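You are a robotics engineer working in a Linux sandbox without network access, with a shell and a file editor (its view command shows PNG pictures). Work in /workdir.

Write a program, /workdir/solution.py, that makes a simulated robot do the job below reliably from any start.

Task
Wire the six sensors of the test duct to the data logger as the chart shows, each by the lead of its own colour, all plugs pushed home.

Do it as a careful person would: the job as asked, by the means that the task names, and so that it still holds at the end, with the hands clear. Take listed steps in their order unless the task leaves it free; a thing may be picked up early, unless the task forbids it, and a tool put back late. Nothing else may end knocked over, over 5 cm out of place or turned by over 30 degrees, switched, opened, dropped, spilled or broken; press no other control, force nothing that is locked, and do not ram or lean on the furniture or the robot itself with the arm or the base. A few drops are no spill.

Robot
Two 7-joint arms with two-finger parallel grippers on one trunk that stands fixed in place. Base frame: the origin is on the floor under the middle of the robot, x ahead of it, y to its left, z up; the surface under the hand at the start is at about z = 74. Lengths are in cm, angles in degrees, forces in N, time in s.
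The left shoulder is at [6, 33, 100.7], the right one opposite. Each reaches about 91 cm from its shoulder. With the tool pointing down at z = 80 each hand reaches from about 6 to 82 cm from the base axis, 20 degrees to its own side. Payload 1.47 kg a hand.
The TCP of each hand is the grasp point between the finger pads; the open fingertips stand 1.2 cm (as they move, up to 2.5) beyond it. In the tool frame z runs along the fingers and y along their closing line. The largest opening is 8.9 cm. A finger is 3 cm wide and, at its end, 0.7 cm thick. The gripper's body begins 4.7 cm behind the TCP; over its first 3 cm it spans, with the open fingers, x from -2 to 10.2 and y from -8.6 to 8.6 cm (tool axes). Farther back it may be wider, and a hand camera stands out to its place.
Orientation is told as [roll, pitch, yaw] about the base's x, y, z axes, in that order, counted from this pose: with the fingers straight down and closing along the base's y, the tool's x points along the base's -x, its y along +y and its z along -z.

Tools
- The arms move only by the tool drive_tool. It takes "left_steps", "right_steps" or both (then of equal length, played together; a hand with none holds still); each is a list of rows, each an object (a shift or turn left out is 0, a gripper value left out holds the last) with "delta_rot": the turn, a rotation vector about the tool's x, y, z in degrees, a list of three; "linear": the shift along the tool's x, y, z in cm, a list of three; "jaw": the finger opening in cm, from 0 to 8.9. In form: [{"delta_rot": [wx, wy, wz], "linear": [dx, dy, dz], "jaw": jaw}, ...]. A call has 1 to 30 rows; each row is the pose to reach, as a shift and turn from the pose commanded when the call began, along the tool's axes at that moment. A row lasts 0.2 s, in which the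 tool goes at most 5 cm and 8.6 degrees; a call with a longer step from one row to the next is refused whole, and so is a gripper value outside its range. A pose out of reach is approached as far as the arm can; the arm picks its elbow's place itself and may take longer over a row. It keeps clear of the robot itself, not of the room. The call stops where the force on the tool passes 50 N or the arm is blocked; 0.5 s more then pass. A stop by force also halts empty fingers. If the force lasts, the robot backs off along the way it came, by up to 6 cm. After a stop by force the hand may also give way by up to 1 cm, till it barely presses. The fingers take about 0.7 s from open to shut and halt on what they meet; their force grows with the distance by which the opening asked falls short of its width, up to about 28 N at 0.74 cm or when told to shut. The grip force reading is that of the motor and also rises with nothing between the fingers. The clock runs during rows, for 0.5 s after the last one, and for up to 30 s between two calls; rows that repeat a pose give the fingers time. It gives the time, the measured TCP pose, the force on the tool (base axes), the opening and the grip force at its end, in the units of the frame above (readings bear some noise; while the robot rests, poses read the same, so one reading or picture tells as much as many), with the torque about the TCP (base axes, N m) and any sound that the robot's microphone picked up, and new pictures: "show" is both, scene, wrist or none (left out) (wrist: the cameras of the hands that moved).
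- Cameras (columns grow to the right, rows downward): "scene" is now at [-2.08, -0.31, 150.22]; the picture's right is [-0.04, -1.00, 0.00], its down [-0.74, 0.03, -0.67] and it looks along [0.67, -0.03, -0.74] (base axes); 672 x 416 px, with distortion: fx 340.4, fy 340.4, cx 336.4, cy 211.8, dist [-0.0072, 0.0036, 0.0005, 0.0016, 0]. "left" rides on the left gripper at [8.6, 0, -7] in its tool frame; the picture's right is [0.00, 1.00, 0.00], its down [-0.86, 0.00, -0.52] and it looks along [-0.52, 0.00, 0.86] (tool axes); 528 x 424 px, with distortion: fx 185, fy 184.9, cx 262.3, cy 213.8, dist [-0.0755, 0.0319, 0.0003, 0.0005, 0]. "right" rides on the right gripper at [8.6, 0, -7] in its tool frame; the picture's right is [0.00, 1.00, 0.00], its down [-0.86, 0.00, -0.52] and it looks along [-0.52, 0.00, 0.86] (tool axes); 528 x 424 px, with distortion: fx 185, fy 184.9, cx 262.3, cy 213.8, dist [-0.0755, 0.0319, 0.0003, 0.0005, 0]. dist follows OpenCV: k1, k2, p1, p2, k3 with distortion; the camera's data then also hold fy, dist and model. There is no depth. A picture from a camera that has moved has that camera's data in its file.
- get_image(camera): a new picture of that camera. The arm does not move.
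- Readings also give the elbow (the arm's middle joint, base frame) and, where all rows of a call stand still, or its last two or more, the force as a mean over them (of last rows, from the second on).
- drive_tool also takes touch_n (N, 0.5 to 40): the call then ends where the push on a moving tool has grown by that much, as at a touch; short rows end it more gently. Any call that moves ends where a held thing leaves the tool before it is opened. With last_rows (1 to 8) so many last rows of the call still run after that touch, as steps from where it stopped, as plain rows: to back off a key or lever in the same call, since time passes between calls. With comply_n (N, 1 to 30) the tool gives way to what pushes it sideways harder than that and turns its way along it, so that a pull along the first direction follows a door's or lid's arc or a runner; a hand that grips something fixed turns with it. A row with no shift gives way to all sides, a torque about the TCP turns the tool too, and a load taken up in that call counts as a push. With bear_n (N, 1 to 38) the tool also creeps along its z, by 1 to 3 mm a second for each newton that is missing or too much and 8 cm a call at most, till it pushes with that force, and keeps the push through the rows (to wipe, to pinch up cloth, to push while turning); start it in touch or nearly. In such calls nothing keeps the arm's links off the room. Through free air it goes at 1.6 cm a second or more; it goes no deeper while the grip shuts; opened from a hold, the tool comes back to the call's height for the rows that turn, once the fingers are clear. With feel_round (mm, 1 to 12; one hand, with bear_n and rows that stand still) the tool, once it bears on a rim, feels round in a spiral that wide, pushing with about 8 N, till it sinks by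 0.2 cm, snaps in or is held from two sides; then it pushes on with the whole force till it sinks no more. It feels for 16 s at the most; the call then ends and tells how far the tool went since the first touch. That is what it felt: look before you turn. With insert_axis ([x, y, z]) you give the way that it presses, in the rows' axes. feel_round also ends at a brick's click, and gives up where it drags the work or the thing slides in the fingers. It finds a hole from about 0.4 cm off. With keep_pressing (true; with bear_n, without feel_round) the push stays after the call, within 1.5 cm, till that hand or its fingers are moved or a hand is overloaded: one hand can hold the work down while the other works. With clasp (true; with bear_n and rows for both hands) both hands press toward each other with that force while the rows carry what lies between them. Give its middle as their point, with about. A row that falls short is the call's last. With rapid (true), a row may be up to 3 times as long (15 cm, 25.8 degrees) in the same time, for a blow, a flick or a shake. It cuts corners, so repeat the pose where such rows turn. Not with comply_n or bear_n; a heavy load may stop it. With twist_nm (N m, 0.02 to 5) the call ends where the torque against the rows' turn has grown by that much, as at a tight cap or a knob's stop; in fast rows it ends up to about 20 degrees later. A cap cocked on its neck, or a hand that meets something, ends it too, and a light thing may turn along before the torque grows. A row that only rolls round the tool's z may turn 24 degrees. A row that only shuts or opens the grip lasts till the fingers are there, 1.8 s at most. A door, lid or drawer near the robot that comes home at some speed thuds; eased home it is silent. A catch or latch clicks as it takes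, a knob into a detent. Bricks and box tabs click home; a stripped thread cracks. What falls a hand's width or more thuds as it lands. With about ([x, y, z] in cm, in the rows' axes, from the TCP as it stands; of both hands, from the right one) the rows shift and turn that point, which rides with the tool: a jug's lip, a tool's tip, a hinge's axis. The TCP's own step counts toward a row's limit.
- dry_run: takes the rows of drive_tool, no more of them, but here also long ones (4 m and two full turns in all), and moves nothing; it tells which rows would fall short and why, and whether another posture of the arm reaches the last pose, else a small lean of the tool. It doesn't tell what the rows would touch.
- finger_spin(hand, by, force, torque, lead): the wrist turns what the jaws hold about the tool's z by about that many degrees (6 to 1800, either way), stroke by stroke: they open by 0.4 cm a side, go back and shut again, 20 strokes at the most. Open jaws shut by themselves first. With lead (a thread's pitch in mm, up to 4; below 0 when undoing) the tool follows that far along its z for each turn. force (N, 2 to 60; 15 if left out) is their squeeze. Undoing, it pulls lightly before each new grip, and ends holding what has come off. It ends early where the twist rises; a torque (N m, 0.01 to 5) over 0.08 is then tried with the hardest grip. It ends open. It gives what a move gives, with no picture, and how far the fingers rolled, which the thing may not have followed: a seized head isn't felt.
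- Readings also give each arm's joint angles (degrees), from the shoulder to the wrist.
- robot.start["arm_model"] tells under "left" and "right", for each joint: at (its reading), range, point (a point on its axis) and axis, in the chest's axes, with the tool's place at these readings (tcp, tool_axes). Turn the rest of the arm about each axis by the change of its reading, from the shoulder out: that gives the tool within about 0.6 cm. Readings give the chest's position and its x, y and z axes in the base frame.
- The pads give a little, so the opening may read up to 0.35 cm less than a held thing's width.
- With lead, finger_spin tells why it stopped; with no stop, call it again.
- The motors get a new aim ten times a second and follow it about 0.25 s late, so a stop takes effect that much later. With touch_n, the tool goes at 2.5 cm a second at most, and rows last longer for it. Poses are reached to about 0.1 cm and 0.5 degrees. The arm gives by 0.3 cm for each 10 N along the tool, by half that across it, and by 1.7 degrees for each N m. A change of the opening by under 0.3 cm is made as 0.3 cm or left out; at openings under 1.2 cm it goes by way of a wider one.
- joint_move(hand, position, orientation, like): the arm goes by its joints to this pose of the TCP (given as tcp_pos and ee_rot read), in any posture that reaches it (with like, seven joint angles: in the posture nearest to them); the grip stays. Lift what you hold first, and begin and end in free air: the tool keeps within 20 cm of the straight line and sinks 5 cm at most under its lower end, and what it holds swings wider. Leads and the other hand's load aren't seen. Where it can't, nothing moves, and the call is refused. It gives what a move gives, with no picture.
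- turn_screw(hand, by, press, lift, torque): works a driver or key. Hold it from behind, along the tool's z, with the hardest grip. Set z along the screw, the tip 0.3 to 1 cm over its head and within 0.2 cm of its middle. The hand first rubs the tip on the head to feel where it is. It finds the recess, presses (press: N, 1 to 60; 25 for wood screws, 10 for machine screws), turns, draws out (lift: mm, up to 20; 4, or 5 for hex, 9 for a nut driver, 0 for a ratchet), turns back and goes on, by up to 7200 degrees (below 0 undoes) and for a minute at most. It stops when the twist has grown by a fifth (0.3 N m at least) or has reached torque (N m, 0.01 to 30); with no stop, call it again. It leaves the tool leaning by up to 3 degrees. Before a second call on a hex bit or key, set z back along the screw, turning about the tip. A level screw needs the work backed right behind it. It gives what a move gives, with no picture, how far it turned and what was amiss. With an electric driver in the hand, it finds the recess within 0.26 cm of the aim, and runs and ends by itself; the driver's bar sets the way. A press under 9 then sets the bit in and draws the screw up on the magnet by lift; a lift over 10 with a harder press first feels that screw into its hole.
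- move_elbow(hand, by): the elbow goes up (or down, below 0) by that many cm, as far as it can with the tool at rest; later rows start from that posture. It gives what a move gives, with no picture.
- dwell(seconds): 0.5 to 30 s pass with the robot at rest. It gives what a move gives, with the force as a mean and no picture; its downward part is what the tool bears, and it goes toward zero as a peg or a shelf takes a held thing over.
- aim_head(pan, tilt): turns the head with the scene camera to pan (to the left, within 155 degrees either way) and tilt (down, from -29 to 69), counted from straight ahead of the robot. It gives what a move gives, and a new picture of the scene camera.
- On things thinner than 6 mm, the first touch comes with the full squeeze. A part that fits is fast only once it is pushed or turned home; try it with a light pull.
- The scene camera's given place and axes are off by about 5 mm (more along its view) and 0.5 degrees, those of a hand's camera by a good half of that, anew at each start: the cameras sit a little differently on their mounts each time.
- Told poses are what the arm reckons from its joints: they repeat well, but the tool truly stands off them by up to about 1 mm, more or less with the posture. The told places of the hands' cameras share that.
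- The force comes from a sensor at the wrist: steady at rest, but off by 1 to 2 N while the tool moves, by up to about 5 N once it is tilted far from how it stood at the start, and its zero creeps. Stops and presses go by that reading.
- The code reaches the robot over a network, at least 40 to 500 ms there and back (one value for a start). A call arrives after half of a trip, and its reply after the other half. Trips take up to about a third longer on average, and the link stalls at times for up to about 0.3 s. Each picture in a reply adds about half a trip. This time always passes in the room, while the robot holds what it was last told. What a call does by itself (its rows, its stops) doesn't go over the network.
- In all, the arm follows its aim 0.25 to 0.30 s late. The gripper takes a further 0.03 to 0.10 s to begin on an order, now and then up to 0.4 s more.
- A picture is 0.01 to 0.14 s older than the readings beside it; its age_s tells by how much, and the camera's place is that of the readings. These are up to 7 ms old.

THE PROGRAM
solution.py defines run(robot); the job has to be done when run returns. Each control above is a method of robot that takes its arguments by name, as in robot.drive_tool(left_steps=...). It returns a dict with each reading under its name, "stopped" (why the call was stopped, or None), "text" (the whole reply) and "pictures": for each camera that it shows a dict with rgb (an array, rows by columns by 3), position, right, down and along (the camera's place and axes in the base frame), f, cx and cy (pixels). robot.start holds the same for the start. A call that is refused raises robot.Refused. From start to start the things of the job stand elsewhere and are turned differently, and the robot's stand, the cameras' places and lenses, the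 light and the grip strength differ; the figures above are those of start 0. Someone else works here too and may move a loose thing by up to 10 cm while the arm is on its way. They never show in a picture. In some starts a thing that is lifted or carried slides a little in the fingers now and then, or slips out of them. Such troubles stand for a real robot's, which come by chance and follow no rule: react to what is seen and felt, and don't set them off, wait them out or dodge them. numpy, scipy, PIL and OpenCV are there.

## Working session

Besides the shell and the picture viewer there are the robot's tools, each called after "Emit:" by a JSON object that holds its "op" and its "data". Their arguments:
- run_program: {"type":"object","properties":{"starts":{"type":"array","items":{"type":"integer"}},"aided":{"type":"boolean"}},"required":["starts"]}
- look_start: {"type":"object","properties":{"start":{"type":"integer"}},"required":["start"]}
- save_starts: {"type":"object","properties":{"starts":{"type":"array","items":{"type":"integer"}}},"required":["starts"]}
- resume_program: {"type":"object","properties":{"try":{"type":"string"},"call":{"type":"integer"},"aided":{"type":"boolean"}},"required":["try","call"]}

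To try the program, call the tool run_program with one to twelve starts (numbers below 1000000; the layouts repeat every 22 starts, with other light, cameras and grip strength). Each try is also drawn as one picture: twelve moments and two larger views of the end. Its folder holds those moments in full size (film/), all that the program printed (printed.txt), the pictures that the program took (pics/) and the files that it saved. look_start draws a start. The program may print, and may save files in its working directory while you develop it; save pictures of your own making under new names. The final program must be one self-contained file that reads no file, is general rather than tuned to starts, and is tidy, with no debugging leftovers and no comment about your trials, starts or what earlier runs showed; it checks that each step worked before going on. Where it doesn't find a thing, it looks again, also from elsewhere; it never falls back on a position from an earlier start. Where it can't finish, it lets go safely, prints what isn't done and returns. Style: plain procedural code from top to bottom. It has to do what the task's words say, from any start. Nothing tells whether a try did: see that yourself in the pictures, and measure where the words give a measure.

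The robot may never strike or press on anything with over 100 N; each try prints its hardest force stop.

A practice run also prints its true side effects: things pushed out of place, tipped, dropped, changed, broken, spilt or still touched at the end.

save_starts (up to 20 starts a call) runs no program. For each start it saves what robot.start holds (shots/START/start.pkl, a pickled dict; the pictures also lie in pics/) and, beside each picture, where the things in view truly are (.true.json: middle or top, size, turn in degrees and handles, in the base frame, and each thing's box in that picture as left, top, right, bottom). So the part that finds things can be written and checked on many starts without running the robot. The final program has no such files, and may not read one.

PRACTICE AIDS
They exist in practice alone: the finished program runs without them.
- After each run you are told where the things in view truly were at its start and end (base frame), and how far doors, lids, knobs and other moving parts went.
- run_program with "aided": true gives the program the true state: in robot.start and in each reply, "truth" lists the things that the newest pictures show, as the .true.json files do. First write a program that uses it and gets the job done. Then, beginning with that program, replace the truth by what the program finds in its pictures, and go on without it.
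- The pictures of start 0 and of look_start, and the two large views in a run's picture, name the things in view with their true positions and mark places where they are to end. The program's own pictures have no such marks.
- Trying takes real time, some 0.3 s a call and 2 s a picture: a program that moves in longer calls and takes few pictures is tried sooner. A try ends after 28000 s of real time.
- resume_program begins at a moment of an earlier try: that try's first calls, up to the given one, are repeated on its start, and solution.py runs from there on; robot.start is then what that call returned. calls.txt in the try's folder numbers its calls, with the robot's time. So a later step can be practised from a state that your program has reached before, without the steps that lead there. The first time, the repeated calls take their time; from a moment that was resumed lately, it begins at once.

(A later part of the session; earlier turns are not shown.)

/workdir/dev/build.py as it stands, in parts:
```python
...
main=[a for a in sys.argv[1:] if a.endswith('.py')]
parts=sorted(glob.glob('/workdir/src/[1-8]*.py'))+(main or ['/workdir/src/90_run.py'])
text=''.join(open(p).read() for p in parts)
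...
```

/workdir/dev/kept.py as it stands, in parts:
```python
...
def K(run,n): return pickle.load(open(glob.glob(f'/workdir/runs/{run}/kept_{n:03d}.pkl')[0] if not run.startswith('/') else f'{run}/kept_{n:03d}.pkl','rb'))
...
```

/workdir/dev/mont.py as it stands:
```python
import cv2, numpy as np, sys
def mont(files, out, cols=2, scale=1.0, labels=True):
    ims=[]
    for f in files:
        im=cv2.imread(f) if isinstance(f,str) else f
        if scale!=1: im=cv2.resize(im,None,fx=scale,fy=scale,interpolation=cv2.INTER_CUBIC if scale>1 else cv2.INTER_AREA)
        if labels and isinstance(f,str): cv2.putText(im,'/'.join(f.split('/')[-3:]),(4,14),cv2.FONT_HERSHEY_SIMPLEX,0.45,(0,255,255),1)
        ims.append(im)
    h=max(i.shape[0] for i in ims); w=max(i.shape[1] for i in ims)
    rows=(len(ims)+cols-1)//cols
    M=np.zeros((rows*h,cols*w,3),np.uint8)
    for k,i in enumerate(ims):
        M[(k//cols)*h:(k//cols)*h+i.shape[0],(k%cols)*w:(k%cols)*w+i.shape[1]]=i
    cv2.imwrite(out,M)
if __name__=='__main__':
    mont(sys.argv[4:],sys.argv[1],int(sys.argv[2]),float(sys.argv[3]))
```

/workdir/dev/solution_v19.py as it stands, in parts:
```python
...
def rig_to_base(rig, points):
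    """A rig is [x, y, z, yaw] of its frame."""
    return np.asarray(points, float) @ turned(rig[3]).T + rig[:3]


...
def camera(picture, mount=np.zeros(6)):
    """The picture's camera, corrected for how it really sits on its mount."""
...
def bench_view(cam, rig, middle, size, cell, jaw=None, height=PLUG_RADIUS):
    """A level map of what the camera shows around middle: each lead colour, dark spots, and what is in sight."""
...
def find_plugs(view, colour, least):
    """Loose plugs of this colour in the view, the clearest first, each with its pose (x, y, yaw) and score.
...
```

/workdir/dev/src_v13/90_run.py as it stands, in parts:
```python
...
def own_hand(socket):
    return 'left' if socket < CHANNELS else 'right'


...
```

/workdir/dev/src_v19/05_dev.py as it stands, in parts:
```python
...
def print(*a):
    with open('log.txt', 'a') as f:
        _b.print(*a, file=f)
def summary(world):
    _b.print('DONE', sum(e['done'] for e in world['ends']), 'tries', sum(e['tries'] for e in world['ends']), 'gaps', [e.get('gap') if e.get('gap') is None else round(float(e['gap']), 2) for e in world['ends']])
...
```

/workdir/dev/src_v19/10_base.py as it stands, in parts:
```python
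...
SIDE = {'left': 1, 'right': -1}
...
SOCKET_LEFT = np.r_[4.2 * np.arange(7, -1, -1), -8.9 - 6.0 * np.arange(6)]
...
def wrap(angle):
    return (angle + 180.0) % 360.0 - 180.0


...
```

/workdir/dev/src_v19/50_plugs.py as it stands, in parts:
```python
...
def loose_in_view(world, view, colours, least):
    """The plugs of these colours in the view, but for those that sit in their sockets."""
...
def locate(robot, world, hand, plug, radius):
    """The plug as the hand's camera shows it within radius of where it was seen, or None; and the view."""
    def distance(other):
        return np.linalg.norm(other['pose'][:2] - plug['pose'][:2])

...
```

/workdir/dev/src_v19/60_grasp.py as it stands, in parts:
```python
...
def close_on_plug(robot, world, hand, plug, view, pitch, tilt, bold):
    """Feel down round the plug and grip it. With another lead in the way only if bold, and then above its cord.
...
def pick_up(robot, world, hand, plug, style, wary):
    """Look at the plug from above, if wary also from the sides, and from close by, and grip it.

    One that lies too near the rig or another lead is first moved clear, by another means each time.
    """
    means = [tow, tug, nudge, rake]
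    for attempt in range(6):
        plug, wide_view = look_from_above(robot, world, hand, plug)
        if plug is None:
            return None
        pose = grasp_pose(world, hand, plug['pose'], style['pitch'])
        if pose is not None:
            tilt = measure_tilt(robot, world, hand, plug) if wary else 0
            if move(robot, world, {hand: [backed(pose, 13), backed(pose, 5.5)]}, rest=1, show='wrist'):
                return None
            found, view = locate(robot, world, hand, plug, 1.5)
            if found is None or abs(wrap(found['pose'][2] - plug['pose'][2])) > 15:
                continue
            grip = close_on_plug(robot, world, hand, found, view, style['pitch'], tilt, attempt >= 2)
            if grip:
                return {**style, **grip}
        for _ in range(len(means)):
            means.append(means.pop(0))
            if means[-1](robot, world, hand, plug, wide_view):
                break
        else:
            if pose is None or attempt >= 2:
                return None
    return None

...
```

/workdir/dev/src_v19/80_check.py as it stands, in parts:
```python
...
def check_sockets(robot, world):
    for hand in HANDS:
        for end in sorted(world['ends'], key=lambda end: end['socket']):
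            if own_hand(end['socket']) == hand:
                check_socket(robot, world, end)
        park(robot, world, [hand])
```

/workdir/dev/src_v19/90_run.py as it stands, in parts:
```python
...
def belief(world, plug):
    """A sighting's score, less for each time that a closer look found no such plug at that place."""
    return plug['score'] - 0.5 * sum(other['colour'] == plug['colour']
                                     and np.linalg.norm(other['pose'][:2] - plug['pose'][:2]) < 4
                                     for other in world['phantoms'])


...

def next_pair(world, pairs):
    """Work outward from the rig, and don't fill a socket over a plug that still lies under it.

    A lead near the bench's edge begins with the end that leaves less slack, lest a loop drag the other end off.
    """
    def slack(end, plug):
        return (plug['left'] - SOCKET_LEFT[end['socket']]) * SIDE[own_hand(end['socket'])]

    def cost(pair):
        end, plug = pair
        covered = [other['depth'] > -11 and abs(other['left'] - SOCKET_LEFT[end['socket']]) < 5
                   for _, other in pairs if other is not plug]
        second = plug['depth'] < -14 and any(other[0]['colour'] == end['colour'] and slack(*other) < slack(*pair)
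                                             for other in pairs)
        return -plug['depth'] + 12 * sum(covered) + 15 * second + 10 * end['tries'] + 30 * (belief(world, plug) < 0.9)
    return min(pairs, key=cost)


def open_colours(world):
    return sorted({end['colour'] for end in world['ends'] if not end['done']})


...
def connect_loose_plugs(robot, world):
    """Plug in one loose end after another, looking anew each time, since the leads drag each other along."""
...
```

View /tmp/m.png

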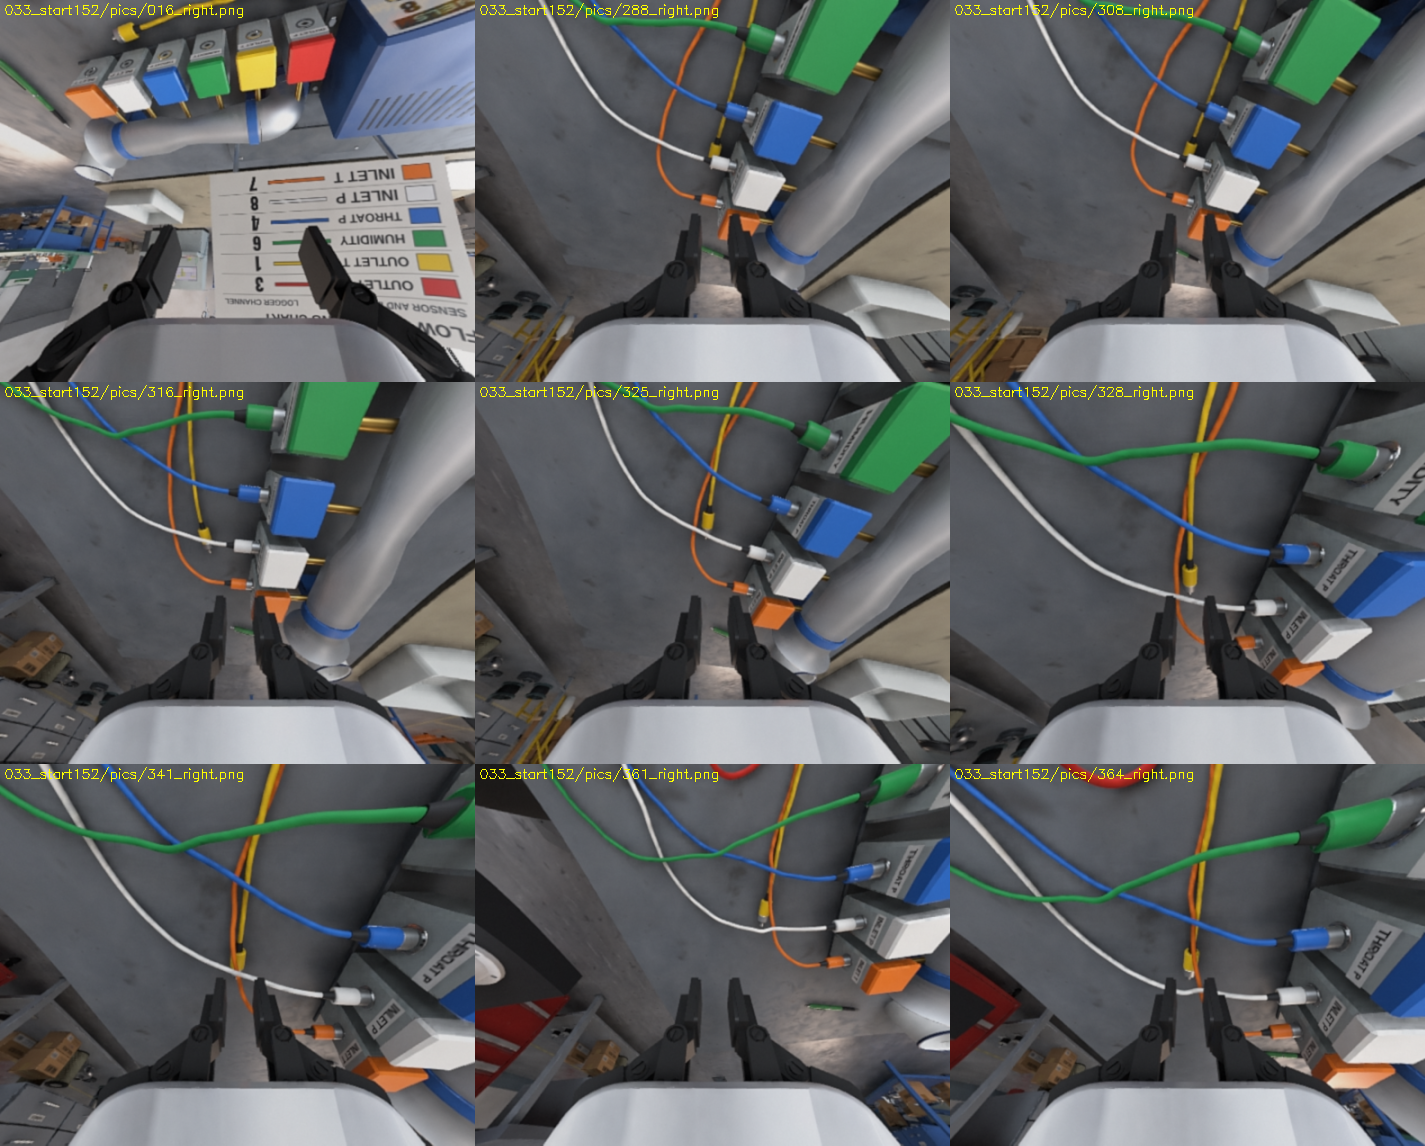

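```bash
cd /workdir; cat src/50_plugs.py
```

```text
# ---------------------------------------------------------------- finding the plugs

def bench_view(cam, rig, middle, size, cell, jaw=None, height=PLUG_RADIUS):
    """A level map of what the camera shows around middle: each lead colour, dark spots, and what is in sight."""
    corner = np.array([middle[0] - size[0] / 2, middle[1] - size[1] / 2, rig[2] + height])
    points = plane_points(corner, [1, 0, 0], [0, 1, 0], size[0], size[1], cell)
    image, seen = rectify(cam, points)
    if jaw is not None:
        seen &= ~hidden_by_hand(cam, points, jaw)
    depth, left, _ = np.moveaxis(base_to_rig(rig, points), -1, 0)
    bench = seen & (depth < -1) & (depth > BENCH_EDGE + 2) & (np.abs(left + 5) < 55)
    if bench.sum() < 100:
        bench = seen | ~seen.any()
    image = cv2.GaussianBlur(image, (0, 0), 0.07 / cell)
    balanced = image / (np.median(image[bench], 0) + 1)
    grey = np.where(seen, np.clip(100 * balanced.mean(-1), 0, 255), 100).astype(np.uint8)
    broad = cv2.morphologyEx(grey, cv2.MORPH_OPEN, np.ones((2 * round(1.4 / cell) + 1,) * 2, np.uint8))
    ground = np.maximum(cv2.medianBlur(grey, 2 * round(2.6 / cell) + 1), broad)
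    shade = balanced / (ground[..., None] / 100 + 0.02)
    vivid, hue = chroma(shade), hue_of(shade)
    maps = {name: vivid * ramp(hue, low - 3, low + 3) * ramp(hue, high + 3, high - 3)
            for name, (low, high) in HUES.items()}
    maps['white'] = np.clip(shade.min(-1) - 1 - vivid, 0, None)
    for name, amount in maps.items():
        full = max(0.3, 0.85 * cv2.GaussianBlur(amount, (0, 0), 0.3 / cell)[bench].max())
        maps[name] = ramp(amount, 0.08, full) * seen
    busy = np.maximum(ramp(vivid, 0.2, 0.45), ramp(shade.min(-1), 1.2, 1.5))
    return {'corner': corner[:2], 'cell': cell, 'eye': cam['position'], 'seen': seen, 'depth': depth, 'left': left,
            'shade': shade,  # DEV
            'maps': maps, 'dark': ramp(shade.mean(-1), 0.95, 0.5) * seen, 'busy': busy * seen}


def read_view(view, layer, poses, spots):
    """A map's values at spots (along, across) of a plug in each of these poses (x, y, yaw)."""
    poses = np.atleast_2d(poses)
    cos, sin = np.cos(np.radians(poses[:, 2:])), np.sin(np.radians(poses[:, 2:]))
    places = np.stack([poses[:, :1] + cos * spots[:, 0] - sin * spots[:, 1],
                       poses[:, 1:2] + sin * spots[:, 0] + cos * spots[:, 1]], -1)
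    return sample(layer, (places - view['corner']) / view['cell'])


def patch(along, across, step=0.2):
    """Spots that fill a box (along: from, to) and its mirror image (across: from, to) about a plug's axis."""
    rows, columns = (np.linspace(low, high, max(1, round((high - low) / step) + 1)) for low, high in (along, across))
    return np.array([[row, side * column] for row in rows for column in columns for side in (1, -1)])


def plug_scores(view, colour, poses):
    """How well a coloured body, a dark boot and the start of a cord fit at these poses of the body's middle."""
    def mean(layer, along, across):
        return read_view(view, layer, poses, patch(along, across)).mean(1)
    tint = view['maps'][colour]
    body = mean(tint, (-1.0, 1.0), (0.1, 0.65)) - 0.7 * mean(tint, (-1.0, 1.0), (0.9, 1.5))
    ends = mean(tint, (-2.0, -1.3), (0.1, 0.7)) + (colour != 'white') * mean(tint, (1.3, 1.9), (0.1, 0.7))
    beyond = mean(tint, (3.0, 4.2), (0.0, 0.4))
    boot = mean(view['dark'], (-1.95, -1.25), (0.0, 0.25)) - 0.5 * mean(view['dark'], (-1.95, -1.25), (0.6, 1.0))
    cord = mean(tint, (-3.4, -2.4), (0.05, 0.1)) - mean(tint, (-3.4, -2.4), (0.5, 0.9))
    collar = mean(view['maps']['white'], (1.3, 2.3), (0.0, 0.25))
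    return body - 0.45 * ends - 0.3 * beyond + 0.6 * boot + 0.35 * cord + 0.25 * collar


def fit_plug(view, colour, pose, spans):
    """The best pose near this one, sought in ever finer steps (cm, degrees), and its score."""
    for shift, turn, turns in spans:
        steps = np.arange(-2, 3) * shift
        poses = pose + np.stack(np.meshgrid(steps, steps, np.arange(-turns, turns + 1) * turn), -1).reshape(-1, 3)
        scores = plug_scores(view, colour, poses)
        pose = poses[scores.argmax()]
    return np.r_[pose[:2], wrap(pose[2])], float(scores.max())


def distinct(plugs, apart):
    """The clearest of each group of sightings that show one and the same plug."""
    plugs = sorted(plugs, key=lambda plug: -plug['score'])
    boots = [plug['pose'][:2] - 1.6 * heading(plug['pose'][2])[:2] for plug in plugs]
    return [plug for k, plug in enumerate(plugs)
            if all(other['colour'] != plug['colour'] or np.linalg.norm(boots[k] - boot) > apart
                   for other, boot in zip(plugs[:k], boots))]


def find_plugs(view, colour, least):
    """Loose plugs of this colour in the view, the clearest first, each with its pose (x, y, yaw) and score.

    Beside the rig, where other things are kept, a sighting counts for less.
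    """
    cell = view['cell']
    blobs = cv2.GaussianBlur(view['maps'][colour].astype(np.float32), (0, 0), 0.55 / cell)
    peaks = blobs == cv2.dilate(blobs, np.ones((2 * round(0.8 / cell) + 1,) * 2, np.uint8))
    before_rig = (view['left'] > -43) & (view['left'] < 34)
    free_bench = (view['depth'] < np.where(before_rig, 0.2, 2.0)) & (view['depth'] > BENCH_EDGE - 3)
    doubt = 0.4 * (~before_rig & (view['depth'] > -3))
    rows, columns = np.nonzero(peaks & (blobs > 0.3) & free_bench)
    plugs = []
    for k in np.argsort(-blobs[rows, columns])[:30]:
        place = view['corner'] + cell * np.array([columns[k], rows[k]])
        pose, score = fit_plug(view, colour, np.r_[place, 0], [(0.3, 18, 10)])
        if score > 0.7 * least:
            pose, score = fit_plug(view, colour, pose, [(0.12, 5, 3), (0.04, 1.5, 3)])
        score -= doubt[rows[k], columns[k]]
        if score > least:
            plugs.append({'colour': colour, 'pose': pose, 'score': score})
    return distinct(plugs, 2.2)


def trace_cord(view, plug):
    """Poses along the plug's cord, a centimetre apart, as far as it can be followed."""
    pose = plug['pose'] - np.r_[3.5 * heading(plug['pose'][2])[:2], 0]
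    poses = []
    for _ in range(22):
        options = pose + np.array([[0, 0, turn] for turn in range(-35, 36, 5)])
        fits = read_view(view, view['maps'][plug['colour']], options, patch((-2.6, -0.4), (0.0, 0.2))).mean(1)
        if fits.max() < 0.15:
            break
        pose = options[fits.argmax()]
        pose = pose - np.r_[heading(pose[2])[:2], 0]
        poses.append(pose)
    return poses


def loose_in_view(world, view, colours, least):
    """The plugs of these colours in the view, but for those that sit in their sockets."""
    rig, eye = world['rig']['left'], view['eye']
    plugs = [plug for colour in colours for plug in find_plugs(view, colour, least)]
    for end in world['ends']:
        place = rig_to_base(rig, [SEATED_DEPTH - PIN_TIP, SOCKET_LEFT[end['socket']], SOCKET_HEIGHT])
        image = eye + (place - eye) * (eye[2] - rig[2] - PLUG_RADIUS) / (eye[2] - place[2])
        plugs = [plug for plug in plugs if not (end['done'] and plug['colour'] == end['colour']
                                                and np.linalg.norm(plug['pose'][:2] - image[:2]) < 2.2)]
    return plugs


def locate(robot, world, hand, plug, radius):
    """The plug as the hand's camera shows it within radius of where it was seen, or None; and the view."""
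    def distance(other):
        return np.linalg.norm(other['pose'][:2] - plug['pose'][:2])

    cam = camera(look(robot, world, hand), world['mount'][hand])
    view = bench_view(cam, world['rig'][hand], plug['pose'], (2 * radius + 16,) * 2, 0.1, JAW)
    plugs = [other for other in loose_in_view(world, view, [plug['colour']], 0.9)
             if distance(other) < min(radius, (other['score'] - 0.9) / 0.04)]
    print('  locate', plug['colour'], [(p['pose'].round(2).tolist(), round(p['score'], 2)) for p in plugs])  # DEV
    return max(plugs, key=lambda other: other['score'] - 0.04 * distance(other), default=None), view


def clutter(view, colour):
    """A map of the other leads, in which what is out of sight counts a little as well."""
    others = np.max([layer for name, layer in view['maps'].items() if name != colour], 0)
    return np.maximum(ramp(others, 0.2, 0.6), 0.05 * ~view['seen'])
```

```bash
cd /workdir; cat > dev/replay152.py <<'E'
import sys, glob, json, os
import numpy as np, cv2
import importlib.util
spec = importlib.util.spec_from_file_location('S', sys.argv[1]); S = importlib.util.module_from_spec(spec); spec.loader.exec_module(S)
np.set_printoptions(suppress=True)
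def load(path):
    d = json.load(open(path[:-4] + '.json'))
    d['rgb'] = cv2.imread(path)[..., ::-1].copy()
    for k in ('position', 'right', 'down', 'along'):
        d[k] = np.array(d[k], float)
    return d
rig=np.array([71.15,-5.1,74,0])
tiles=[]
for f in sorted(glob.glob('runs/033_start152/pics/*_scene.png'))[2:16]:
    cam=S.camera(load(f))
    view=S.bench_view(cam, rig, S.rig_to_base(rig, [-16, -5, 0]), (52, 140), 0.2)
    print(os.path.basename(f), [(p['pose'].round(1).tolist(), round(float(p['score']),2)) for p in S.find_plugs(view,'yellow',0.3)])
    im=cv2.imread(f)[130:230,320:440]
    im=cv2.resize(im,None,fx=3,fy=3,interpolation=cv2.INTER_CUBIC); cv2.putText(im,os.path.basename(f),(4,14),0,0.45,(0,255,255),1); tiles.append(im)
cv2.imwrite('/tmp/m.png',np.vstack([np.hstack(tiles[i:i+4]) for i in (0,4,8)]))
E
python3 dev/replay152.py dev/solution_v19.py; sed -n '258,345p' runs/033_start152/calls.txt | tr '\n' ';'
```

```text
019_scene.png [([64.9, 34.2, 91.5], 1.07), ([71.8, -38.9, -117.5], 0.73), ([70.0, -3.3, 129.5], 0.52), ([71.0, -15.8, -140.5], 0.52), ([69.4, 0.5, 67.0], 0.51), ([67.3, 5.7, 75.5], 0.41), ([70.0, -26.4, 144.0], 0.4), ([70.1, -6.2, 142.0], 0.39), ([65.4, 23.6, 55.5], 0.37), ([70.1, -19.4, 132.5], 0.36), ([65.6, 12.2, -130.5], 0.36)]
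053_scene.png [([64.8, 34.1, 88.5], 1.04), ([71.8, -38.9, -117.5], 0.76), ([70.8, -35.2, -162.0], 0.52), ([69.1, -12.9, 54.0], 0.42), ([69.9, -27.9, -49.0], 0.39), ([66.2, -2.9, 60.5], 0.38)]
077_scene.png [([70.2, -38.0, -86.5], 0.74), ([71.1, 26.5, 155.5], 0.54), ([69.4, -12.9, 57.5], 0.5), ([68.6, -9.6, 52.0], 0.39), ([69.0, -19.4, -54.0], 0.33), ([69.5, -27.3, 55.5], 0.33)]
101_scene.png [([70.4, -38.0, -86.5], 0.72), ([71.8, 26.7, -124.5], 0.64), ([70.5, -12.8, 129.0], 0.61), ([69.7, -28.3, 55.5], 0.37), ([62.5, 22.3, -175.0], 0.36), ([63.1, 7.4, 93.5], 0.31), ([69.5, -21.8, 33.0], 0.31), ([69.5, -24.9, 137.5], 0.3)]
122_scene.png [([70.9, -39.7, -147.5], 0.69), ([70.7, 26.3, 160.0], 0.45), ([70.4, -35.8, 70.5], 0.4), ([62.9, 22.1, -171.5], 0.35), ([70.6, -26.5, -173.5], 0.33), ([70.0, -31.1, 136.0], 0.3)]
158_scene.png [([70.4, -39.3, -83.5], 0.79), ([71.1, 26.4, 154.0], 0.5), ([63.0, 21.9, -170.5], 0.35), ([70.2, -34.2, -132.5], 0.35)]
180_scene.png [([70.2, -39.2, -85.0], 0.72), ([70.7, 26.3, 160.0], 0.44), ([70.0, -30.9, 134.0], 0.4), ([63.1, 21.8, -93.5], 0.34)]
200_scene.png [([70.9, -39.8, -145.5], 0.7), ([71.2, 26.5, 161.5], 0.52), ([70.0, -31.0, 129.0], 0.42), ([69.9, -26.3, 134.0], 0.37), ([63.0, 21.9, -95.0], 0.32)]
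220_scene.png [([70.9, -39.8, -140.5], 0.69), ([71.0, 26.5, 157.0], 0.5), ([70.0, -31.0, 129.0], 0.48), ([70.1, -26.8, -16.0], 0.36), ([63.1, 21.8, -93.5], 0.34)]
241_scene.png [([70.9, -39.9, -144.0], 0.67), ([71.2, 26.5, 161.5], 0.52), ([70.1, -31.8, 127.5], 0.41), ([69.8, -24.8, 135.5], 0.38), ([63.0, 22.0, -173.5], 0.33)]
262_scene.png [([70.3, -39.0, -70.5], 0.78), ([71.8, 26.6, -124.5], 0.67), ([69.6, -12.5, 140.5], 0.42), ([70.2, -29.8, -47.5], 0.41), ([63.0, 21.9, -171.5], 0.39)]
285_scene.png [([70.3, -39.1, -75.0], 0.78), ([71.9, 26.7, -122.5], 0.63), ([69.8, -26.9, 175.0], 0.45), ([70.1, -30.9, 124.5], 0.43), ([69.5, -18.8, -52.5], 0.39), ([63.0, 21.9, -171.5], 0.35)]
290_scene.png [([70.2, -39.1, -75.5], 0.8), ([71.8, 26.6, 175.0], 0.64), ([69.7, -26.9, 175.0], 0.41), ([70.0, -30.4, -54.0], 0.38), ([69.7, -17.5, -144.0], 0.36), ([63.0, 21.8, -93.5], 0.34)]
294_scene.png [([70.3, -39.0, -80.0], 0.8), ([71.9, 26.5, 176.5], 0.63), ([70.0, -31.4, 132.5], 0.47), ([69.7, -26.9, 175.0], 0.45), ([69.4, -18.9, -57.5], 0.36), ([63.0, 21.9, -170.0], 0.34)]
258 511.9 s dry_run;259 514.5 s drive_tool;260 518.2 s drive_tool;261 518.6 s get_image;262 519.5 s dry_run;263 523.0 s drive_tool;264 526.0 s drive_tool;265 526.3 s get_image;266 527.1 s dry_run;267 529.7 s drive_tool;268 533.3 s drive_tool;269 533.7 s get_image;270 534.4 s dry_run;271 538.1 s drive_tool;272 541.6 s drive_tool;273 542.9 s drive_tool;274 544.1 s drive_tool;275 547.1 s drive_tool;276 552.0 s drive_tool;277 553.2 s drive_tool;278 555.8 s drive_tool;279 559.0 s drive_tool;280 561.9 s drive_tool;281 563.1 s drive_tool;282 566.1 s drive_tool;283 567.8 s drive_tool;284 571.1 s drive_tool;285 572.7 s drive_tool;286 574.6 s drive_tool;287 577.5 s drive_tool;288 579.5 s drive_tool;289 581.9 s drive_tool;290 584.0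 s drive_tool;291 585.7 s drive_tool;292 589.0 s drive_tool;293 590.1 s drive_tool;294 591.3 s drive_tool;295 593.8 s drive_tool;296 596.6 s drive_tool;297 597.9 s drive_tool;298 600.4 s drive_tool;299 603.6 s drive_tool;300 605.5 s drive_tool;301 608.0 s drive_tool;302 610.4 s drive_tool;303 611.8 s drive_tool;304 612.9 s drive_tool;305 615.0 s drive_tool;306 616.9 s drive_tool;307 619.2 s drive_tool;308 620.4 s drive_tool;309 621.6 s drive_tool;310 624.2 s drive_tool;311 625.7 s drive_tool;312 628.9 s drive_tool;313 630.5 s drive_tool;314 632.2 s drive_tool;315 634.2 s drive_tool;316 636.3 s drive_tool;317 638.7 s drive_tool;318 641.2 s drive_tool;319 642.8 s drive_tool;320 644.2 s drive_tool;321 646.1 s drive_tool;322 648.4 s drive_tool;323 650.9 s drive_tool;324 653.2 s drive_tool;325 655.0 s drive_tool;326 657.4 s drive_tool;327 659.0 s joint_move;328 659.3 s get_image;329 660.1 s dry_run;330 662.7 s drive_tool;331 664.6 s drive_tool;332 667.0 s drive_tool;333 669.4 s drive_tool;334 671.8 s drive_tool;335 674.3 s drive_tool;336 675.8 s drive_tool;337 678.4 s drive_tool;338 680.8 s drive_tool;339 683.2 s drive_tool;340 685.6 s drive_tool;341 687.3 s drive_tool;342 688.7 s drive_tool;343 690.5 s drive_tool;344 693.0 s drive_tool;345 695.4 s drive_tool;
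```

View /tmp/m.png

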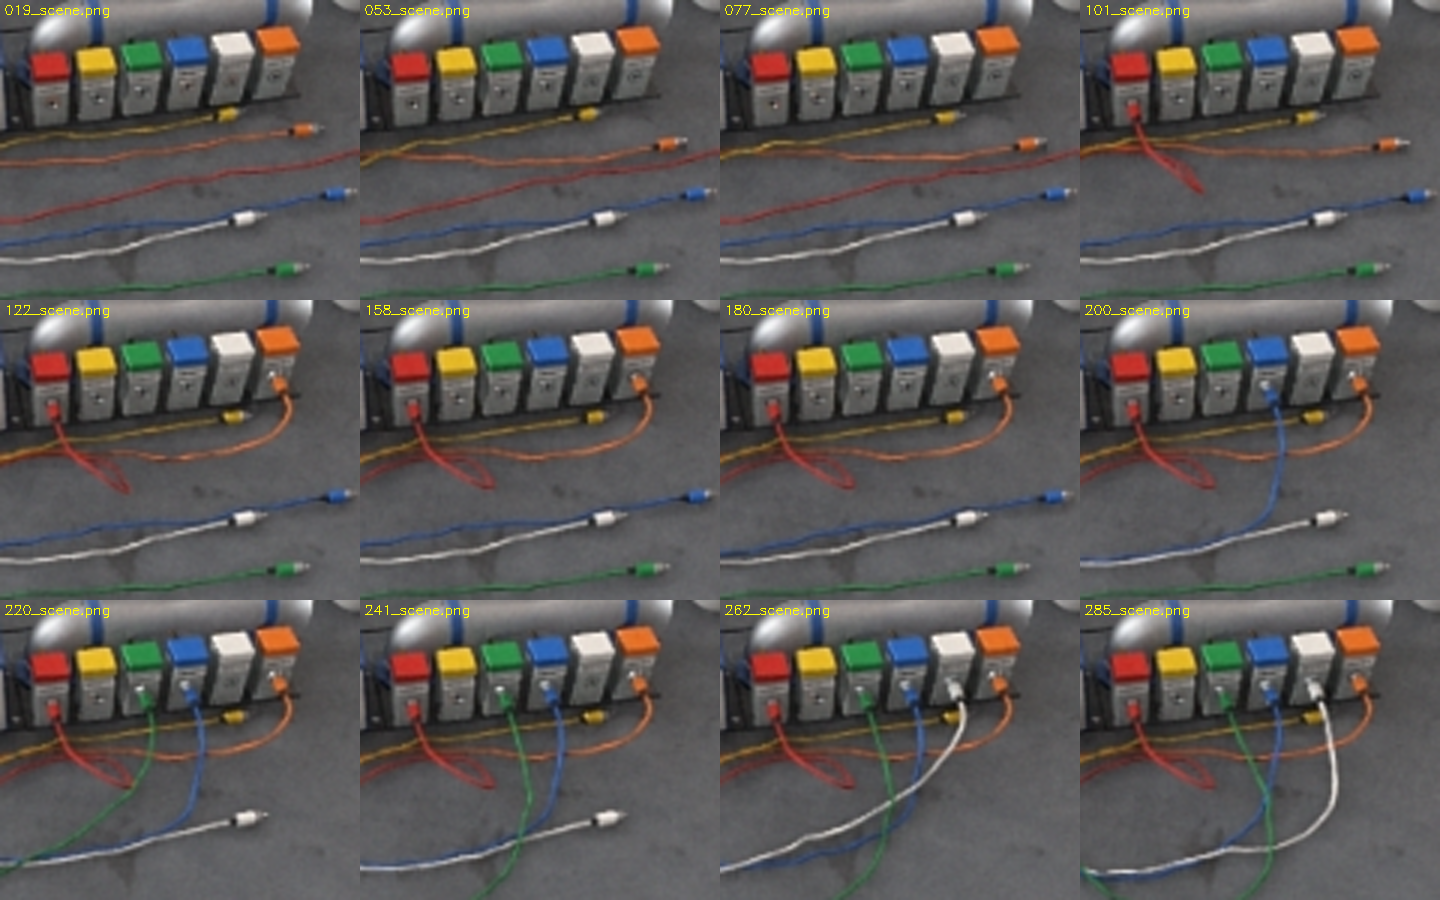

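```bash
cd /workdir; python3 - <<'E'
p='src/90_run.py'; t=open(p).read()
old=t[t.index("def next_pair"):t.index("def open_colours")]
new='''def next_pair(world, pairs):
    """Work outward from the rig, and don't fill a socket over a plug that still lies under it.

    A lead near the bench's edge begins with the end that leaves less slack, lest a loop drag the other end off.
    A doubtful sighting on the open bench waits till the leads round it are gone.
    """
    def slack(end, plug):
        return (plug['left'] - SOCKET_LEFT[end['socket']]) * SIDE[own_hand(end['socket'])]

    def cost(pair):
        end, plug = pair
        covered = [other['depth'] > -11 and abs(other['left'] - SOCKET_LEFT[end['socket']]) < 5
                   for _, other in pairs if other is not plug]
        second = plug['depth'] < -14 and any(other[0]['colour'] == end['colour'] and slack(*other) < slack(*pair)
                                             for other in pairs)
        doubtful = belief(world, plug) < 0.9 and plug['depth'] < -8
        return -plug['depth'] + 12 * sum(covered) + 15 * second + 10 * end['tries'] + 30 * doubtful
    return min(pairs, key=cost)


'''
t=t.replace(old,new); open(p,'w').write(t)
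E
python3 dev/build.py; cat dev/log2.py; cat dev/kept.py
```

```text
# very short log: one token per action
import sys,re
for run in sys.argv[1:]:
    t=open('/workdir/runs/%s/log.txt'%run).read(); out=[]
    for b in re.split(r'(?m)^(?=NEXT)',t)[1:]:
        L=b.split('\n'); h=L[0].split(); toks=[]; pic=None
        for l in L[1:]:
            w=l.split()
            if not w: continue
            if l.startswith('    '):
                if 'stopped' in l and 'force on the tool changed' not in l: toks.append('STOP('+l[l.index('stopped'):].split(':',1)[-1][:28].strip()+')')
                continue
            if w[0]=='[pic' and pic is None: pic=w[1]
            elif w[0]=='locate' and l.rstrip().endswith('[]'): toks.append('L0')
            elif w[0]=='grasp': toks.append('G'+('None' if w[1]=='None' else '')+(w[-1][1:4] if float(w[-1])>0.02 else ''))
            elif w[0]=='touched': toks.append('t'+w[1]) if float(w[1])>0.2 else 0
            elif w[0]=='width': toks.append('w'+w[1]) if not 1.35<float(w[1])<1.5 else 0
            elif w[0] in('tow','tug'): toks.append(w[0]+w[1][1:]+('(None)' if l.endswith('None') else ''))
            elif w[0]=='pinched': toks.append('p%s/%s'%(w[1],w[2]))
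            elif w[0] in('rake','nudge'): toks.append(w[0])
            elif w[0]=='probe': toks.append('pr')
            elif w[0]=='tilt': toks.append('T'+w[1])
            elif w[0]=='rest': toks.append('R'+w[-1])
            elif w[0]=='seated': toks.append('OK')
            elif w[0] in ('haul','reseat','search'): toks.append(' '.join(w))
        if toks!=['G','pr','OK']: out.append('  %s %s%s #%s: %s'%(h[1],h[2],h[3],pic,' '.join(toks)))
    print(run); print('\n'.join(out))
import pickle,glob,sys,cv2,numpy as np
sys.path.insert(0,'/workdir/dev'); sys.path.insert(0,'/workdir')
from mont import mont
def K(run,n): return pickle.load(open(glob.glob(f'/workdir/runs/{run}/kept_{n:03d}.pkl')[0] if not run.startswith('/') else f'{run}/kept_{n:03d}.pkl','rb'))
def bgr(k): return k['picture']['rgb'][:,:,::-1].copy()
```

Emit:
{"op": "run_program", "data": {"starts": [152], "aided": true}}

```text
start 152: the program ran to its end; ended at 726 s after 355 calls; force stops 0; side effects: none; picture: runs/034_start152/film.png
truly, at the start (base frame, cm): red lead middle [57.5, -20.6, 74.3]; red plug middle [55.6, 15.1, 74.7], turned -177.0 degrees; red plug middle [59.5, -56.3, 74.7], turned 3.0 degrees; yellow lead middle [66.7, -2.1, 74.4]; yellow plug middle [63.0, 34.1, 74.7], turned 5.0 degrees; yellow plug middle [68.8, -38.4, 74.7], turned -176.0 degrees; green lead middle [45.5, -0.2, 74.4]; green plug middle [48.9, 37.0, 74.7], turned -179.0 degrees; green plug middle [43.1, -37.5, 74.7], turned -4.0 degrees; blue lead middle [52.2, -11.7, 74.3]; blue plug middle [51.3, 24.1, 74.7], turned 0.0 degrees; blue plug middle [52.9, -47.4, 74.7], turned -1.0 degrees; white lead middle [47.4, 0.8, 74.3]; white plug middle [43.3, 36.0, 74.7], turned -12.0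 degrees; white plug middle [51.2, -35.1, 74.7], turned -176.0 degrees; orange lead middle [65.2, -10.1, 74.3]
truly, at the end (base frame, cm): red lead middle [57.8, -6.2, 76.7]; red plug middle [69.4, 15.9, 79.0], turned 92.0 degrees; red plug middle [69.5, -14.0, 79.0], turned 93.0 degrees; yellow lead middle [55.9, 4.3, 75.8]; yellow plug middle [69.5, 24.3, 79.0], turned -87.0 degrees; yellow plug middle [69.5, -20.0, 79.0], turned 91.0 degrees; green lead middle [52.4, -7.8, 75.9]; green plug middle [69.5, 3.3, 79.0], turned 91.0 degrees; green plug middle [69.4, -26.0, 79.0], turned 93.0 degrees; blue lead middle [54.2, -11.4, 75.7]; blue plug middle [69.4, 11.7, 78.9], turned -85.0 degrees; blue plug middle [69.3, -32.0, 79.0], turned -92.0 degrees; white lead middle [53.3, -17.4, 75.7]; white plug middle [69.5, -5.1, 79.0], turned -90.0 degrees; white plug middle [69.5, -38.0, 79.0], turned -92.0 degrees; orange lead middle [62.3, -20.5, 75.8]
DONE 12 tries 12 gaps [-0.0, -0.2, -0.0, -0.05, -0.1, -0.0, 0.05, 0.1, -0.05, 0.05, -0.1, -0.05]
```

```bash
cd /workdir; python3 dev/log2.py 034_start152; grep NEXT runs/034_start152/log.txt; grep -n "pic .* scene" runs/034_start152/log.txt | head -4
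cat > dev/replay152b.py <<'E'
import sys, glob, json, os
sys.path.insert(0,'/workdir/dev')
from kept import K
import numpy as np, cv2
from scipy.spatial.transform import Rotation
import importlib.util
spec = importlib.util.spec_from_file_location('S', '/workdir/dev/solution_v19.py'); S = importlib.util.module_from_spec(spec); spec.loader.exec_module(S)
np.set_printoptions(suppress=True)
def load(path):
    d = json.load(open(path[:-4] + '.json'))
    d['rgb'] = cv2.imread(path)[..., ::-1].copy()
    for k in ('position', 'right', 'down', 'along'):
        d[k] = np.array(d[k], float)
    return d
w=K('034_start152',20)['world']
for n in sys.argv[1:]:
    cam=S.camera(load(f'runs/033_start152/pics/{n}_right.png'), w['mount']['right'])
    view=S.bench_view(cam, w['rig']['right'], np.array([61,-37,0]), (24,24), 0.1)
    print(n, [(p['pose'].round(1).tolist(), round(float(p['score']),2)) for p in S.find_plugs(view,'yellow',0.5)])
E
python3 dev/replay152b.py 288 292 296 300 304 308 316 325 328 338 341 355 358 360 361 364 371 372 375 377 378 381 384 388 391 394
```

```text
034_start152
  40 yellow9 #11: L0 rake G.11 tow p0.44/0.35 G.27 t0.36 pr OK
  126 orange6 #19: tug66.2 p0.11/1.41 G.20 nudge G pr OK
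  307 red2 #38: G.04 tow52. p0.13/0.38 G.21 nudge G.13 t0.37 pr OK
  395 white12 #46: G.06 tow p0.0/0.35 G pr OK
  453 blue3 #52: G.08 tow p0.13/0.38 G.18 nudge G.14 t0.48 pr OK
NEXT 40 yellow 9 [  69.3  -38.5 -126.5] 0.7 12
NEXT 126 orange 6 [66.  27.5 86.5] 1.04 11
NEXT 199 orange 13 [ 62.7 -48.5 -70.5] 0.85 10
NEXT 236 yellow 0 [62.  35.9 75. ] 1.23 9
NEXT 269 red 8 [ 59.2 -56.6 -81.5] 0.92 8
NEXT 307 red 2 [51.5 16.5 85. ] 1.2 7
NEXT 395 white 12 [ 50.6 -34.6 -82. ] 1.37 6
NEXT 453 blue 3 [ 48.8  14.9 100. ] 1.24 5
NEXT 538 blue 11 [ 52.2 -51.5 -86.5] 1.1 4
NEXT 574 white 7 [43.6 25.5 92. ] 1.47 3
NEXT 616 green 10 [ 42.3 -37.2 -93. ] 1.18 2
NEXT 656 green 5 [48.  35.  86.5] 1.27 1
5:  [pic 0 scene]
32:  [pic 10 scene]
95:  [pic 18 scene]
152:  [pic 25 scene]
288 [([68.1, -38.3, -86.5], 1.57), ([67.8, -28.0, -119.5], 0.59)]
292 [([68.1, -38.4, -85.0], 1.59), ([67.8, -29.4, 124.0], 0.57)]
296 [([68.1, -38.4, -86.5], 1.64), ([67.9, -28.1, -121.0], 0.59)]
300 [([68.1, -38.3, -85.0], 1.56), ([67.9, -29.7, 126.0], 0.61)]
304 [([68.0, -38.4, -88.5], 1.63), ([68.6, -30.6, 157.0], 0.63), ([67.8, -28.2, -119.5], 0.6)]
308 [([68.1, -38.4, -85.0], 1.51), ([67.9, -29.6, 122.5], 0.63)]
316 [([63.2, -38.9, -73.5], 1.41)]
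325 [([61.8, -37.1, -82.0], 1.7)]
328 [([61.9, -37.3, -82.0], 1.64), ([60.4, -27.7, -104.5], 0.6), ([60.7, -30.1, -93.5], 0.55)]
338 [([59.1, -37.4, -88.5], 1.39), ([58.8, -31.6, 93.5], 0.64), ([60.1, -28.2, -91.5], 0.59)]
341 [([59.0, -37.4, -93.5], 1.48), ([60.1, -28.3, -91.5], 0.64)]
355 [([59.6, -35.4, -101.5], 1.0), ([62.4, -27.5, -95.0], 0.59)]
358 [([59.4, -35.6, -109.5], 0.66), ([61.4, -27.8, -114.5], 0.52)]
360 [([59.4, -35.5, -106.5], 0.77), ([62.1, -27.9, -101.5], 0.52)]
361 [([59.7, -35.5, -101.0], 1.21)]
364 [([59.7, -35.8, -99.5], 0.72), ([61.5, -27.1, 88.5], 0.61), ([63.1, -24.8, 68.5], 0.58)]
371 [([59.5, -35.6, -105.0], 0.86)]
372 [([59.7, -35.5, -99.5], 1.24)]
375 [([59.7, -35.7, -99.5], 0.76), ([63.1, -24.9, 68.5], 0.6)]
377 [([59.5, -35.5, -106.5], 0.81), ([61.5, -27.2, 86.5], 0.61)]
378 [([59.7, -35.5, -99.5], 1.22)]
381 [([59.7, -35.7, -98.0], 0.75), ([61.4, -27.5, 88.0], 0.56)]
384 [([59.7, -35.5, -99.5], 1.25), ([62.9, -24.9, 67.0], 0.53)]
388 [([59.7, -35.7, -98.0], 0.75), ([63.0, -24.9, 68.5], 0.59)]
391 [([59.6, -35.5, -101.5], 1.2), ([61.4, -27.0, 88.5], 0.57), ([62.9, -24.7, 68.5], 0.55)]
394 [([59.8, -35.7, -95.0], 0.74), ([63.0, -25.0, 68.5], 0.6)]
```

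```bash
cd /workdir; python3 - <<'E'
p='src/50_plugs.py'; t=open(p).read()
t=t.replace("def locate(robot, world, hand, plug, radius):","def locate(robot, world, hand, plug, radius, least=0.9):")
t=t.replace("""loose_in_view(world, view, [plug['colour']], 0.9)
             if distance(other) < min(radius, (other['score'] - 0.9) / 0.04)]""","""loose_in_view(world, view, [plug['colour']], least)
             if distance(other) < min(radius, (other['score'] - least) / 0.04)]""")
open(p,'w').write(t)
p='src/60_grasp.py'; t=open(p).read()
old="""            found, view = locate(robot, world, hand, plug, 1.5)
            if found is None or abs(wrap(found['pose'][2] - plug['pose'][2])) > 15:
                continue
            grip = close_on_plug(robot, world, hand, found, view, style['pitch'], tilt, attempt >= 2)
            if grip:
                return {**style, **grip}
"""
new="""            found, view = locate(robot, world, hand, plug, 1.5, 0.6 if attempt else 0.9)
            if found and abs(wrap(found['pose'][2] - plug['pose'][2])) <= 15:
                grip = close_on_plug(robot, world, hand, found, view, style['pitch'], tilt, attempt >= 2)
                if grip:
                    return {**style, **grip}
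            elif attempt % 2 == 0:
                continue
"""
assert old in t
t=t.replace(old,new)
t=t.replace("One that lies too near the rig or another lead is first moved clear, by another means each time.","One that lies too near the rig, or beside or under another lead, is first moved clear, by another means each time.")
open(p,'w').write(t)
E
cat > /tmp/body.py <<'E'
for end in world['ends']:
    end['done'] = end['socket'] != 9
    end['tries'] = 1
connect_loose_plugs(robot, world)
check_sockets(robot, world)
summary(world)
E
python3 dev/mkworld.py 034_start152 18 /tmp/body.py; python3 - <<'E'
import sys; sys.path.insert(0,'/workdir/dev')
from kept import K
w=K('034_start152',18)['world']; print(w['pose'], w['phantoms'], w['push'], w['aside'])
E
```

```text
{'left': array([ 4.80700000e+01,  5.98800000e+01,  1.01850000e+02,  7.47998255e+01,
       -9.99998477e-02, -1.00000152e-01]), 'right': array([ 48.17      , -59.96      , 102.09      , -74.8984292 ,
         0.29999589,  -0.30000411])} [] 30 {'left': 0.0, 'right': np.float64(0.004379987544629316)}
```

Emit:
{"op": "resume_program", "data": {"try": "033_start152", "call": 328, "aided": true}}

```text
start 152: the program ran to its end; ended at 787 s after 54 calls; force stops 0; side effects: none; picture: runs/035_start152/film.png
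truly, at the start (base frame, cm): red lead middle [57.5, -20.6, 74.3]; red plug middle [55.6, 15.1, 74.7], turned -177.0 degrees; red plug middle [59.5, -56.3, 74.7], turned 3.0 degrees; yellow lead middle [66.7, -2.1, 74.4]; yellow plug middle [63.0, 34.1, 74.7], turned 5.0 degrees; yellow plug middle [68.8, -38.4, 74.7], turned -176.0 degrees; green lead middle [45.5, -0.2, 74.4]; green plug middle [48.9, 37.0, 74.7], turned -179.0 degrees; green plug middle [43.1, -37.5, 74.7], turned -4.0 degrees; blue lead middle [52.2, -11.7, 74.3]; blue plug middle [51.3, 24.1, 74.7], turned 0.0 degrees; blue plug middle [52.9, -47.4, 74.7], turned -1.0 degrees; white lead middle [47.4, 0.8, 74.3]; white plug middle [43.3, 36.0, 74.7], turned -12.0 degrees; white plug middle [51.2, -35.1, 74.7], turned -176.0 degrees; orange lead middle [65.2, -10.1, 74.3]
truly, at the end (base frame, cm): red lead middle [60.7, -5.9, 76.1]; red plug middle [69.5, 15.9, 79.0], turned 91.0 degrees; red plug middle [69.5, -14.0, 79.0], turned 84.0 degrees; yellow lead middle [62.0, -1.3, 75.6]; yellow plug middle [69.4, 24.3, 78.9], turned -85.0 degrees; yellow plug middle [69.4, -20.0, 79.0], turned -90.0 degrees; green lead middle [51.2, -12.1, 75.9]; green plug middle [69.4, 3.3, 79.0], turned 85.0 degrees; green plug middle [69.4, -26.0, 79.0], turned 89.0 degrees; blue lead middle [54.7, -7.8, 75.9]; blue plug middle [69.5, 11.7, 79.0], turned -88.0 degrees; blue plug middle [69.4, -32.0, 79.0], turned -94.0 degrees; white lead middle [53.0, -17.9, 75.9]; white plug middle [69.4, -5.1, 79.0], turned -90.0 degrees; white plug middle [69.4, -38.0, 78.9], turned -97.0 degrees; orange lead middle [62.0, -17.2, 75.9]
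DONE 12 tries 13 gaps [-0.0, -0.1, 0.1, -0.0, -0.0, -0.1, -0.15, 0.1, 0.15, 0.15, 0.1, -0.05]
```

```bash
cd /workdir; python3 dev/log2.py 035_start152; grep -v "^    [0-9]" runs/035_start152/log.txt | head -50; sed -n '250,258p' runs/033_start152/calls.txt; grep -c "connect_loose_plugs" solution.py
```

```text
035_start152
  659 yellow9 #1: L0 T-4.4 L0 L0 T-5.0 G.15 tow p0.0/0.67 T3.5 G.27 t0.34 pr OK
  [pic 0 scene]
NEXT 659 yellow 9 [ 59.7 -36.  -99.5] 0.95 1
  [pic 1 right]
  locate yellow []
  [pic 2 right]
  locate yellow [([59.66, -35.43, -100.0], np.float64(1.21))]
  [pic 3 right]
  locate yellow [([59.92, -35.59, -108.0], np.float64(0.95))]
  [pic 4 right]
  locate yellow [([59.72, -35.55, -101.5], np.float64(1.3))]
  tilt -4.4
  [pic 5 right]
  locate yellow []
  [pic 6 right]
  locate yellow []
  [pic 7 right]
  locate yellow [([59.66, -35.47, -99.5], np.float64(1.21))]
  [pic 8 right]
  locate yellow [([59.94, -35.57, -108.0], np.float64(0.97))]
  [pic 9 right]
  locate yellow [([59.72, -35.49, -101.0], np.float64(1.3))]
  tilt -5.0
  [pic 10 right]
  locate yellow [([59.42, -35.69, -108.0], np.float64(0.73))]
  grasp [  59.52  -35.39   76.63 -108.      0.     -5.  ] beside 0.151
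  tow [  61.7  -28.2   76.5 -104.5    0.     0. ] [-2.72988381  1.24407973  0.        ]
  pinched 0.0 0.67
  [pic 11 right]
  locate yellow [([58.44, -35.27, -105.0], np.float64(1.68))]
  [pic 12 right]
  locate yellow [([58.18, -35.29, -106.5], np.float64(1.16))]
  [pic 13 right]
  locate yellow [([58.44, -35.21, -106.5], np.float64(1.59))]
  tilt 3.5
  [pic 14 right]
  locate yellow [([58.38, -35.37, -106.5], np.float64(1.72))]
  grasp [  58.47  -35.07   76.63 -106.5     0.     -5.  ] beside 0.277
  touched 0.34 crowded True
  width 1.41 [ 0.4 -1.   0.4]
  [pic 15 right]
  face 0.24 [ 0.9 -1.  -0.6] True
  probe [0. 0.] 0.34 [-9.4 -3.5  1.1]
  push [ -2.02 -14.9    7.31] [-12.1  -5.1   1.9] True
  seated right 9 [ 1.02 -0.01  0.04]
  [pic 16 left]
  check yellow 0 0.1 1.4
  [pic 17 left]
  check red 2 -0.0 1.32
  [pic 18 left]
  check blue 3 -0.15 1.37
250 495.9 s dry_run
251 499.3 s drive_tool
252 503.0 s drive_tool
253 503.4 s get_image
254 504.2 s dry_run
255 507.6 s drive_tool
256 510.6 s drive_tool
257 511.1 s get_image
258 511.9 s dry_run
3
```

Emit:
{"op": "resume_program", "data": {"try": "033_start152", "call": 257, "aided": true}}

```text
start 152: the program ran to its end; ended at 703 s after 84 calls; force stops 0; side effects: none; picture: runs/036_start152/film.png
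truly, at the start (base frame, cm): red lead middle [57.5, -20.6, 74.3]; red plug middle [55.6, 15.1, 74.7], turned -177.0 degrees; red plug middle [59.5, -56.3, 74.7], turned 3.0 degrees; yellow lead middle [66.7, -2.1, 74.4]; yellow plug middle [63.0, 34.1, 74.7], turned 5.0 degrees; yellow plug middle [68.8, -38.4, 74.7], turned -176.0 degrees; green lead middle [45.5, -0.2, 74.4]; green plug middle [48.9, 37.0, 74.7], turned -179.0 degrees; green plug middle [43.1, -37.5, 74.7], turned -4.0 degrees; blue lead middle [52.2, -11.7, 74.3]; blue plug middle [51.3, 24.1, 74.7], turned 0.0 degrees; blue plug middle [52.9, -47.4, 74.7], turned -1.0 degrees; white lead middle [47.4, 0.8, 74.3]; white plug middle [43.3, 36.0, 74.7], turned -12.0 degrees; white plug middle [51.2, -35.1, 74.7], turned -176.0 degrees; orange lead middle [65.2, -10.1, 74.3]
truly, at the end (base frame, cm): red lead middle [59.9, -6.2, 76.3]; red plug middle [69.5, 15.9, 79.0], turned 91.0 degrees; red plug middle [69.5, -14.0, 79.0], turned 81.0 degrees; yellow lead middle [62.2, -3.5, 75.7]; yellow plug middle [69.4, 24.3, 78.9], turned -84.0 degrees; yellow plug middle [69.5, -20.0, 79.0], turned -89.0 degrees; green lead middle [51.1, -12.2, 75.8]; green plug middle [69.4, 3.3, 78.9], turned 85.0 degrees; green plug middle [69.4, -26.0, 79.0], turned 90.0 degrees; blue lead middle [54.6, -8.2, 75.7]; blue plug middle [69.5, 11.7, 79.0], turned -88.0 degrees; blue plug middle [69.4, -32.0, 78.9], turned -97.0 degrees; white lead middle [54.8, -15.3, 76.2]; white plug middle [69.4, -5.1, 79.0], turned -90.0 degrees; white plug middle [69.4, -38.0, 78.9], turned -96.0 degrees; orange lead middle [61.9, -17.6, 75.9]
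DONE 12 tries 14 gaps [-0.0, -0.2, 0.15, -0.1, 0.1, -0.1, -0.0, 0.1, 0.05, 0.1, 0.1, -0.05]
```

```bash
cd /workdir; R=$(ls runs | tail -1); echo $R; python3 dev/log2.py $R
```

```text
036_start152
036_start152
  511 yellow9 #1: 
  518 yellow9 #3: rake tow p-0.03/0.35 T5.2 G.26 rake L0 T14.2 G.14 t1.53 tug p0.01/1.44 T3.5 G.03 pr OK
```

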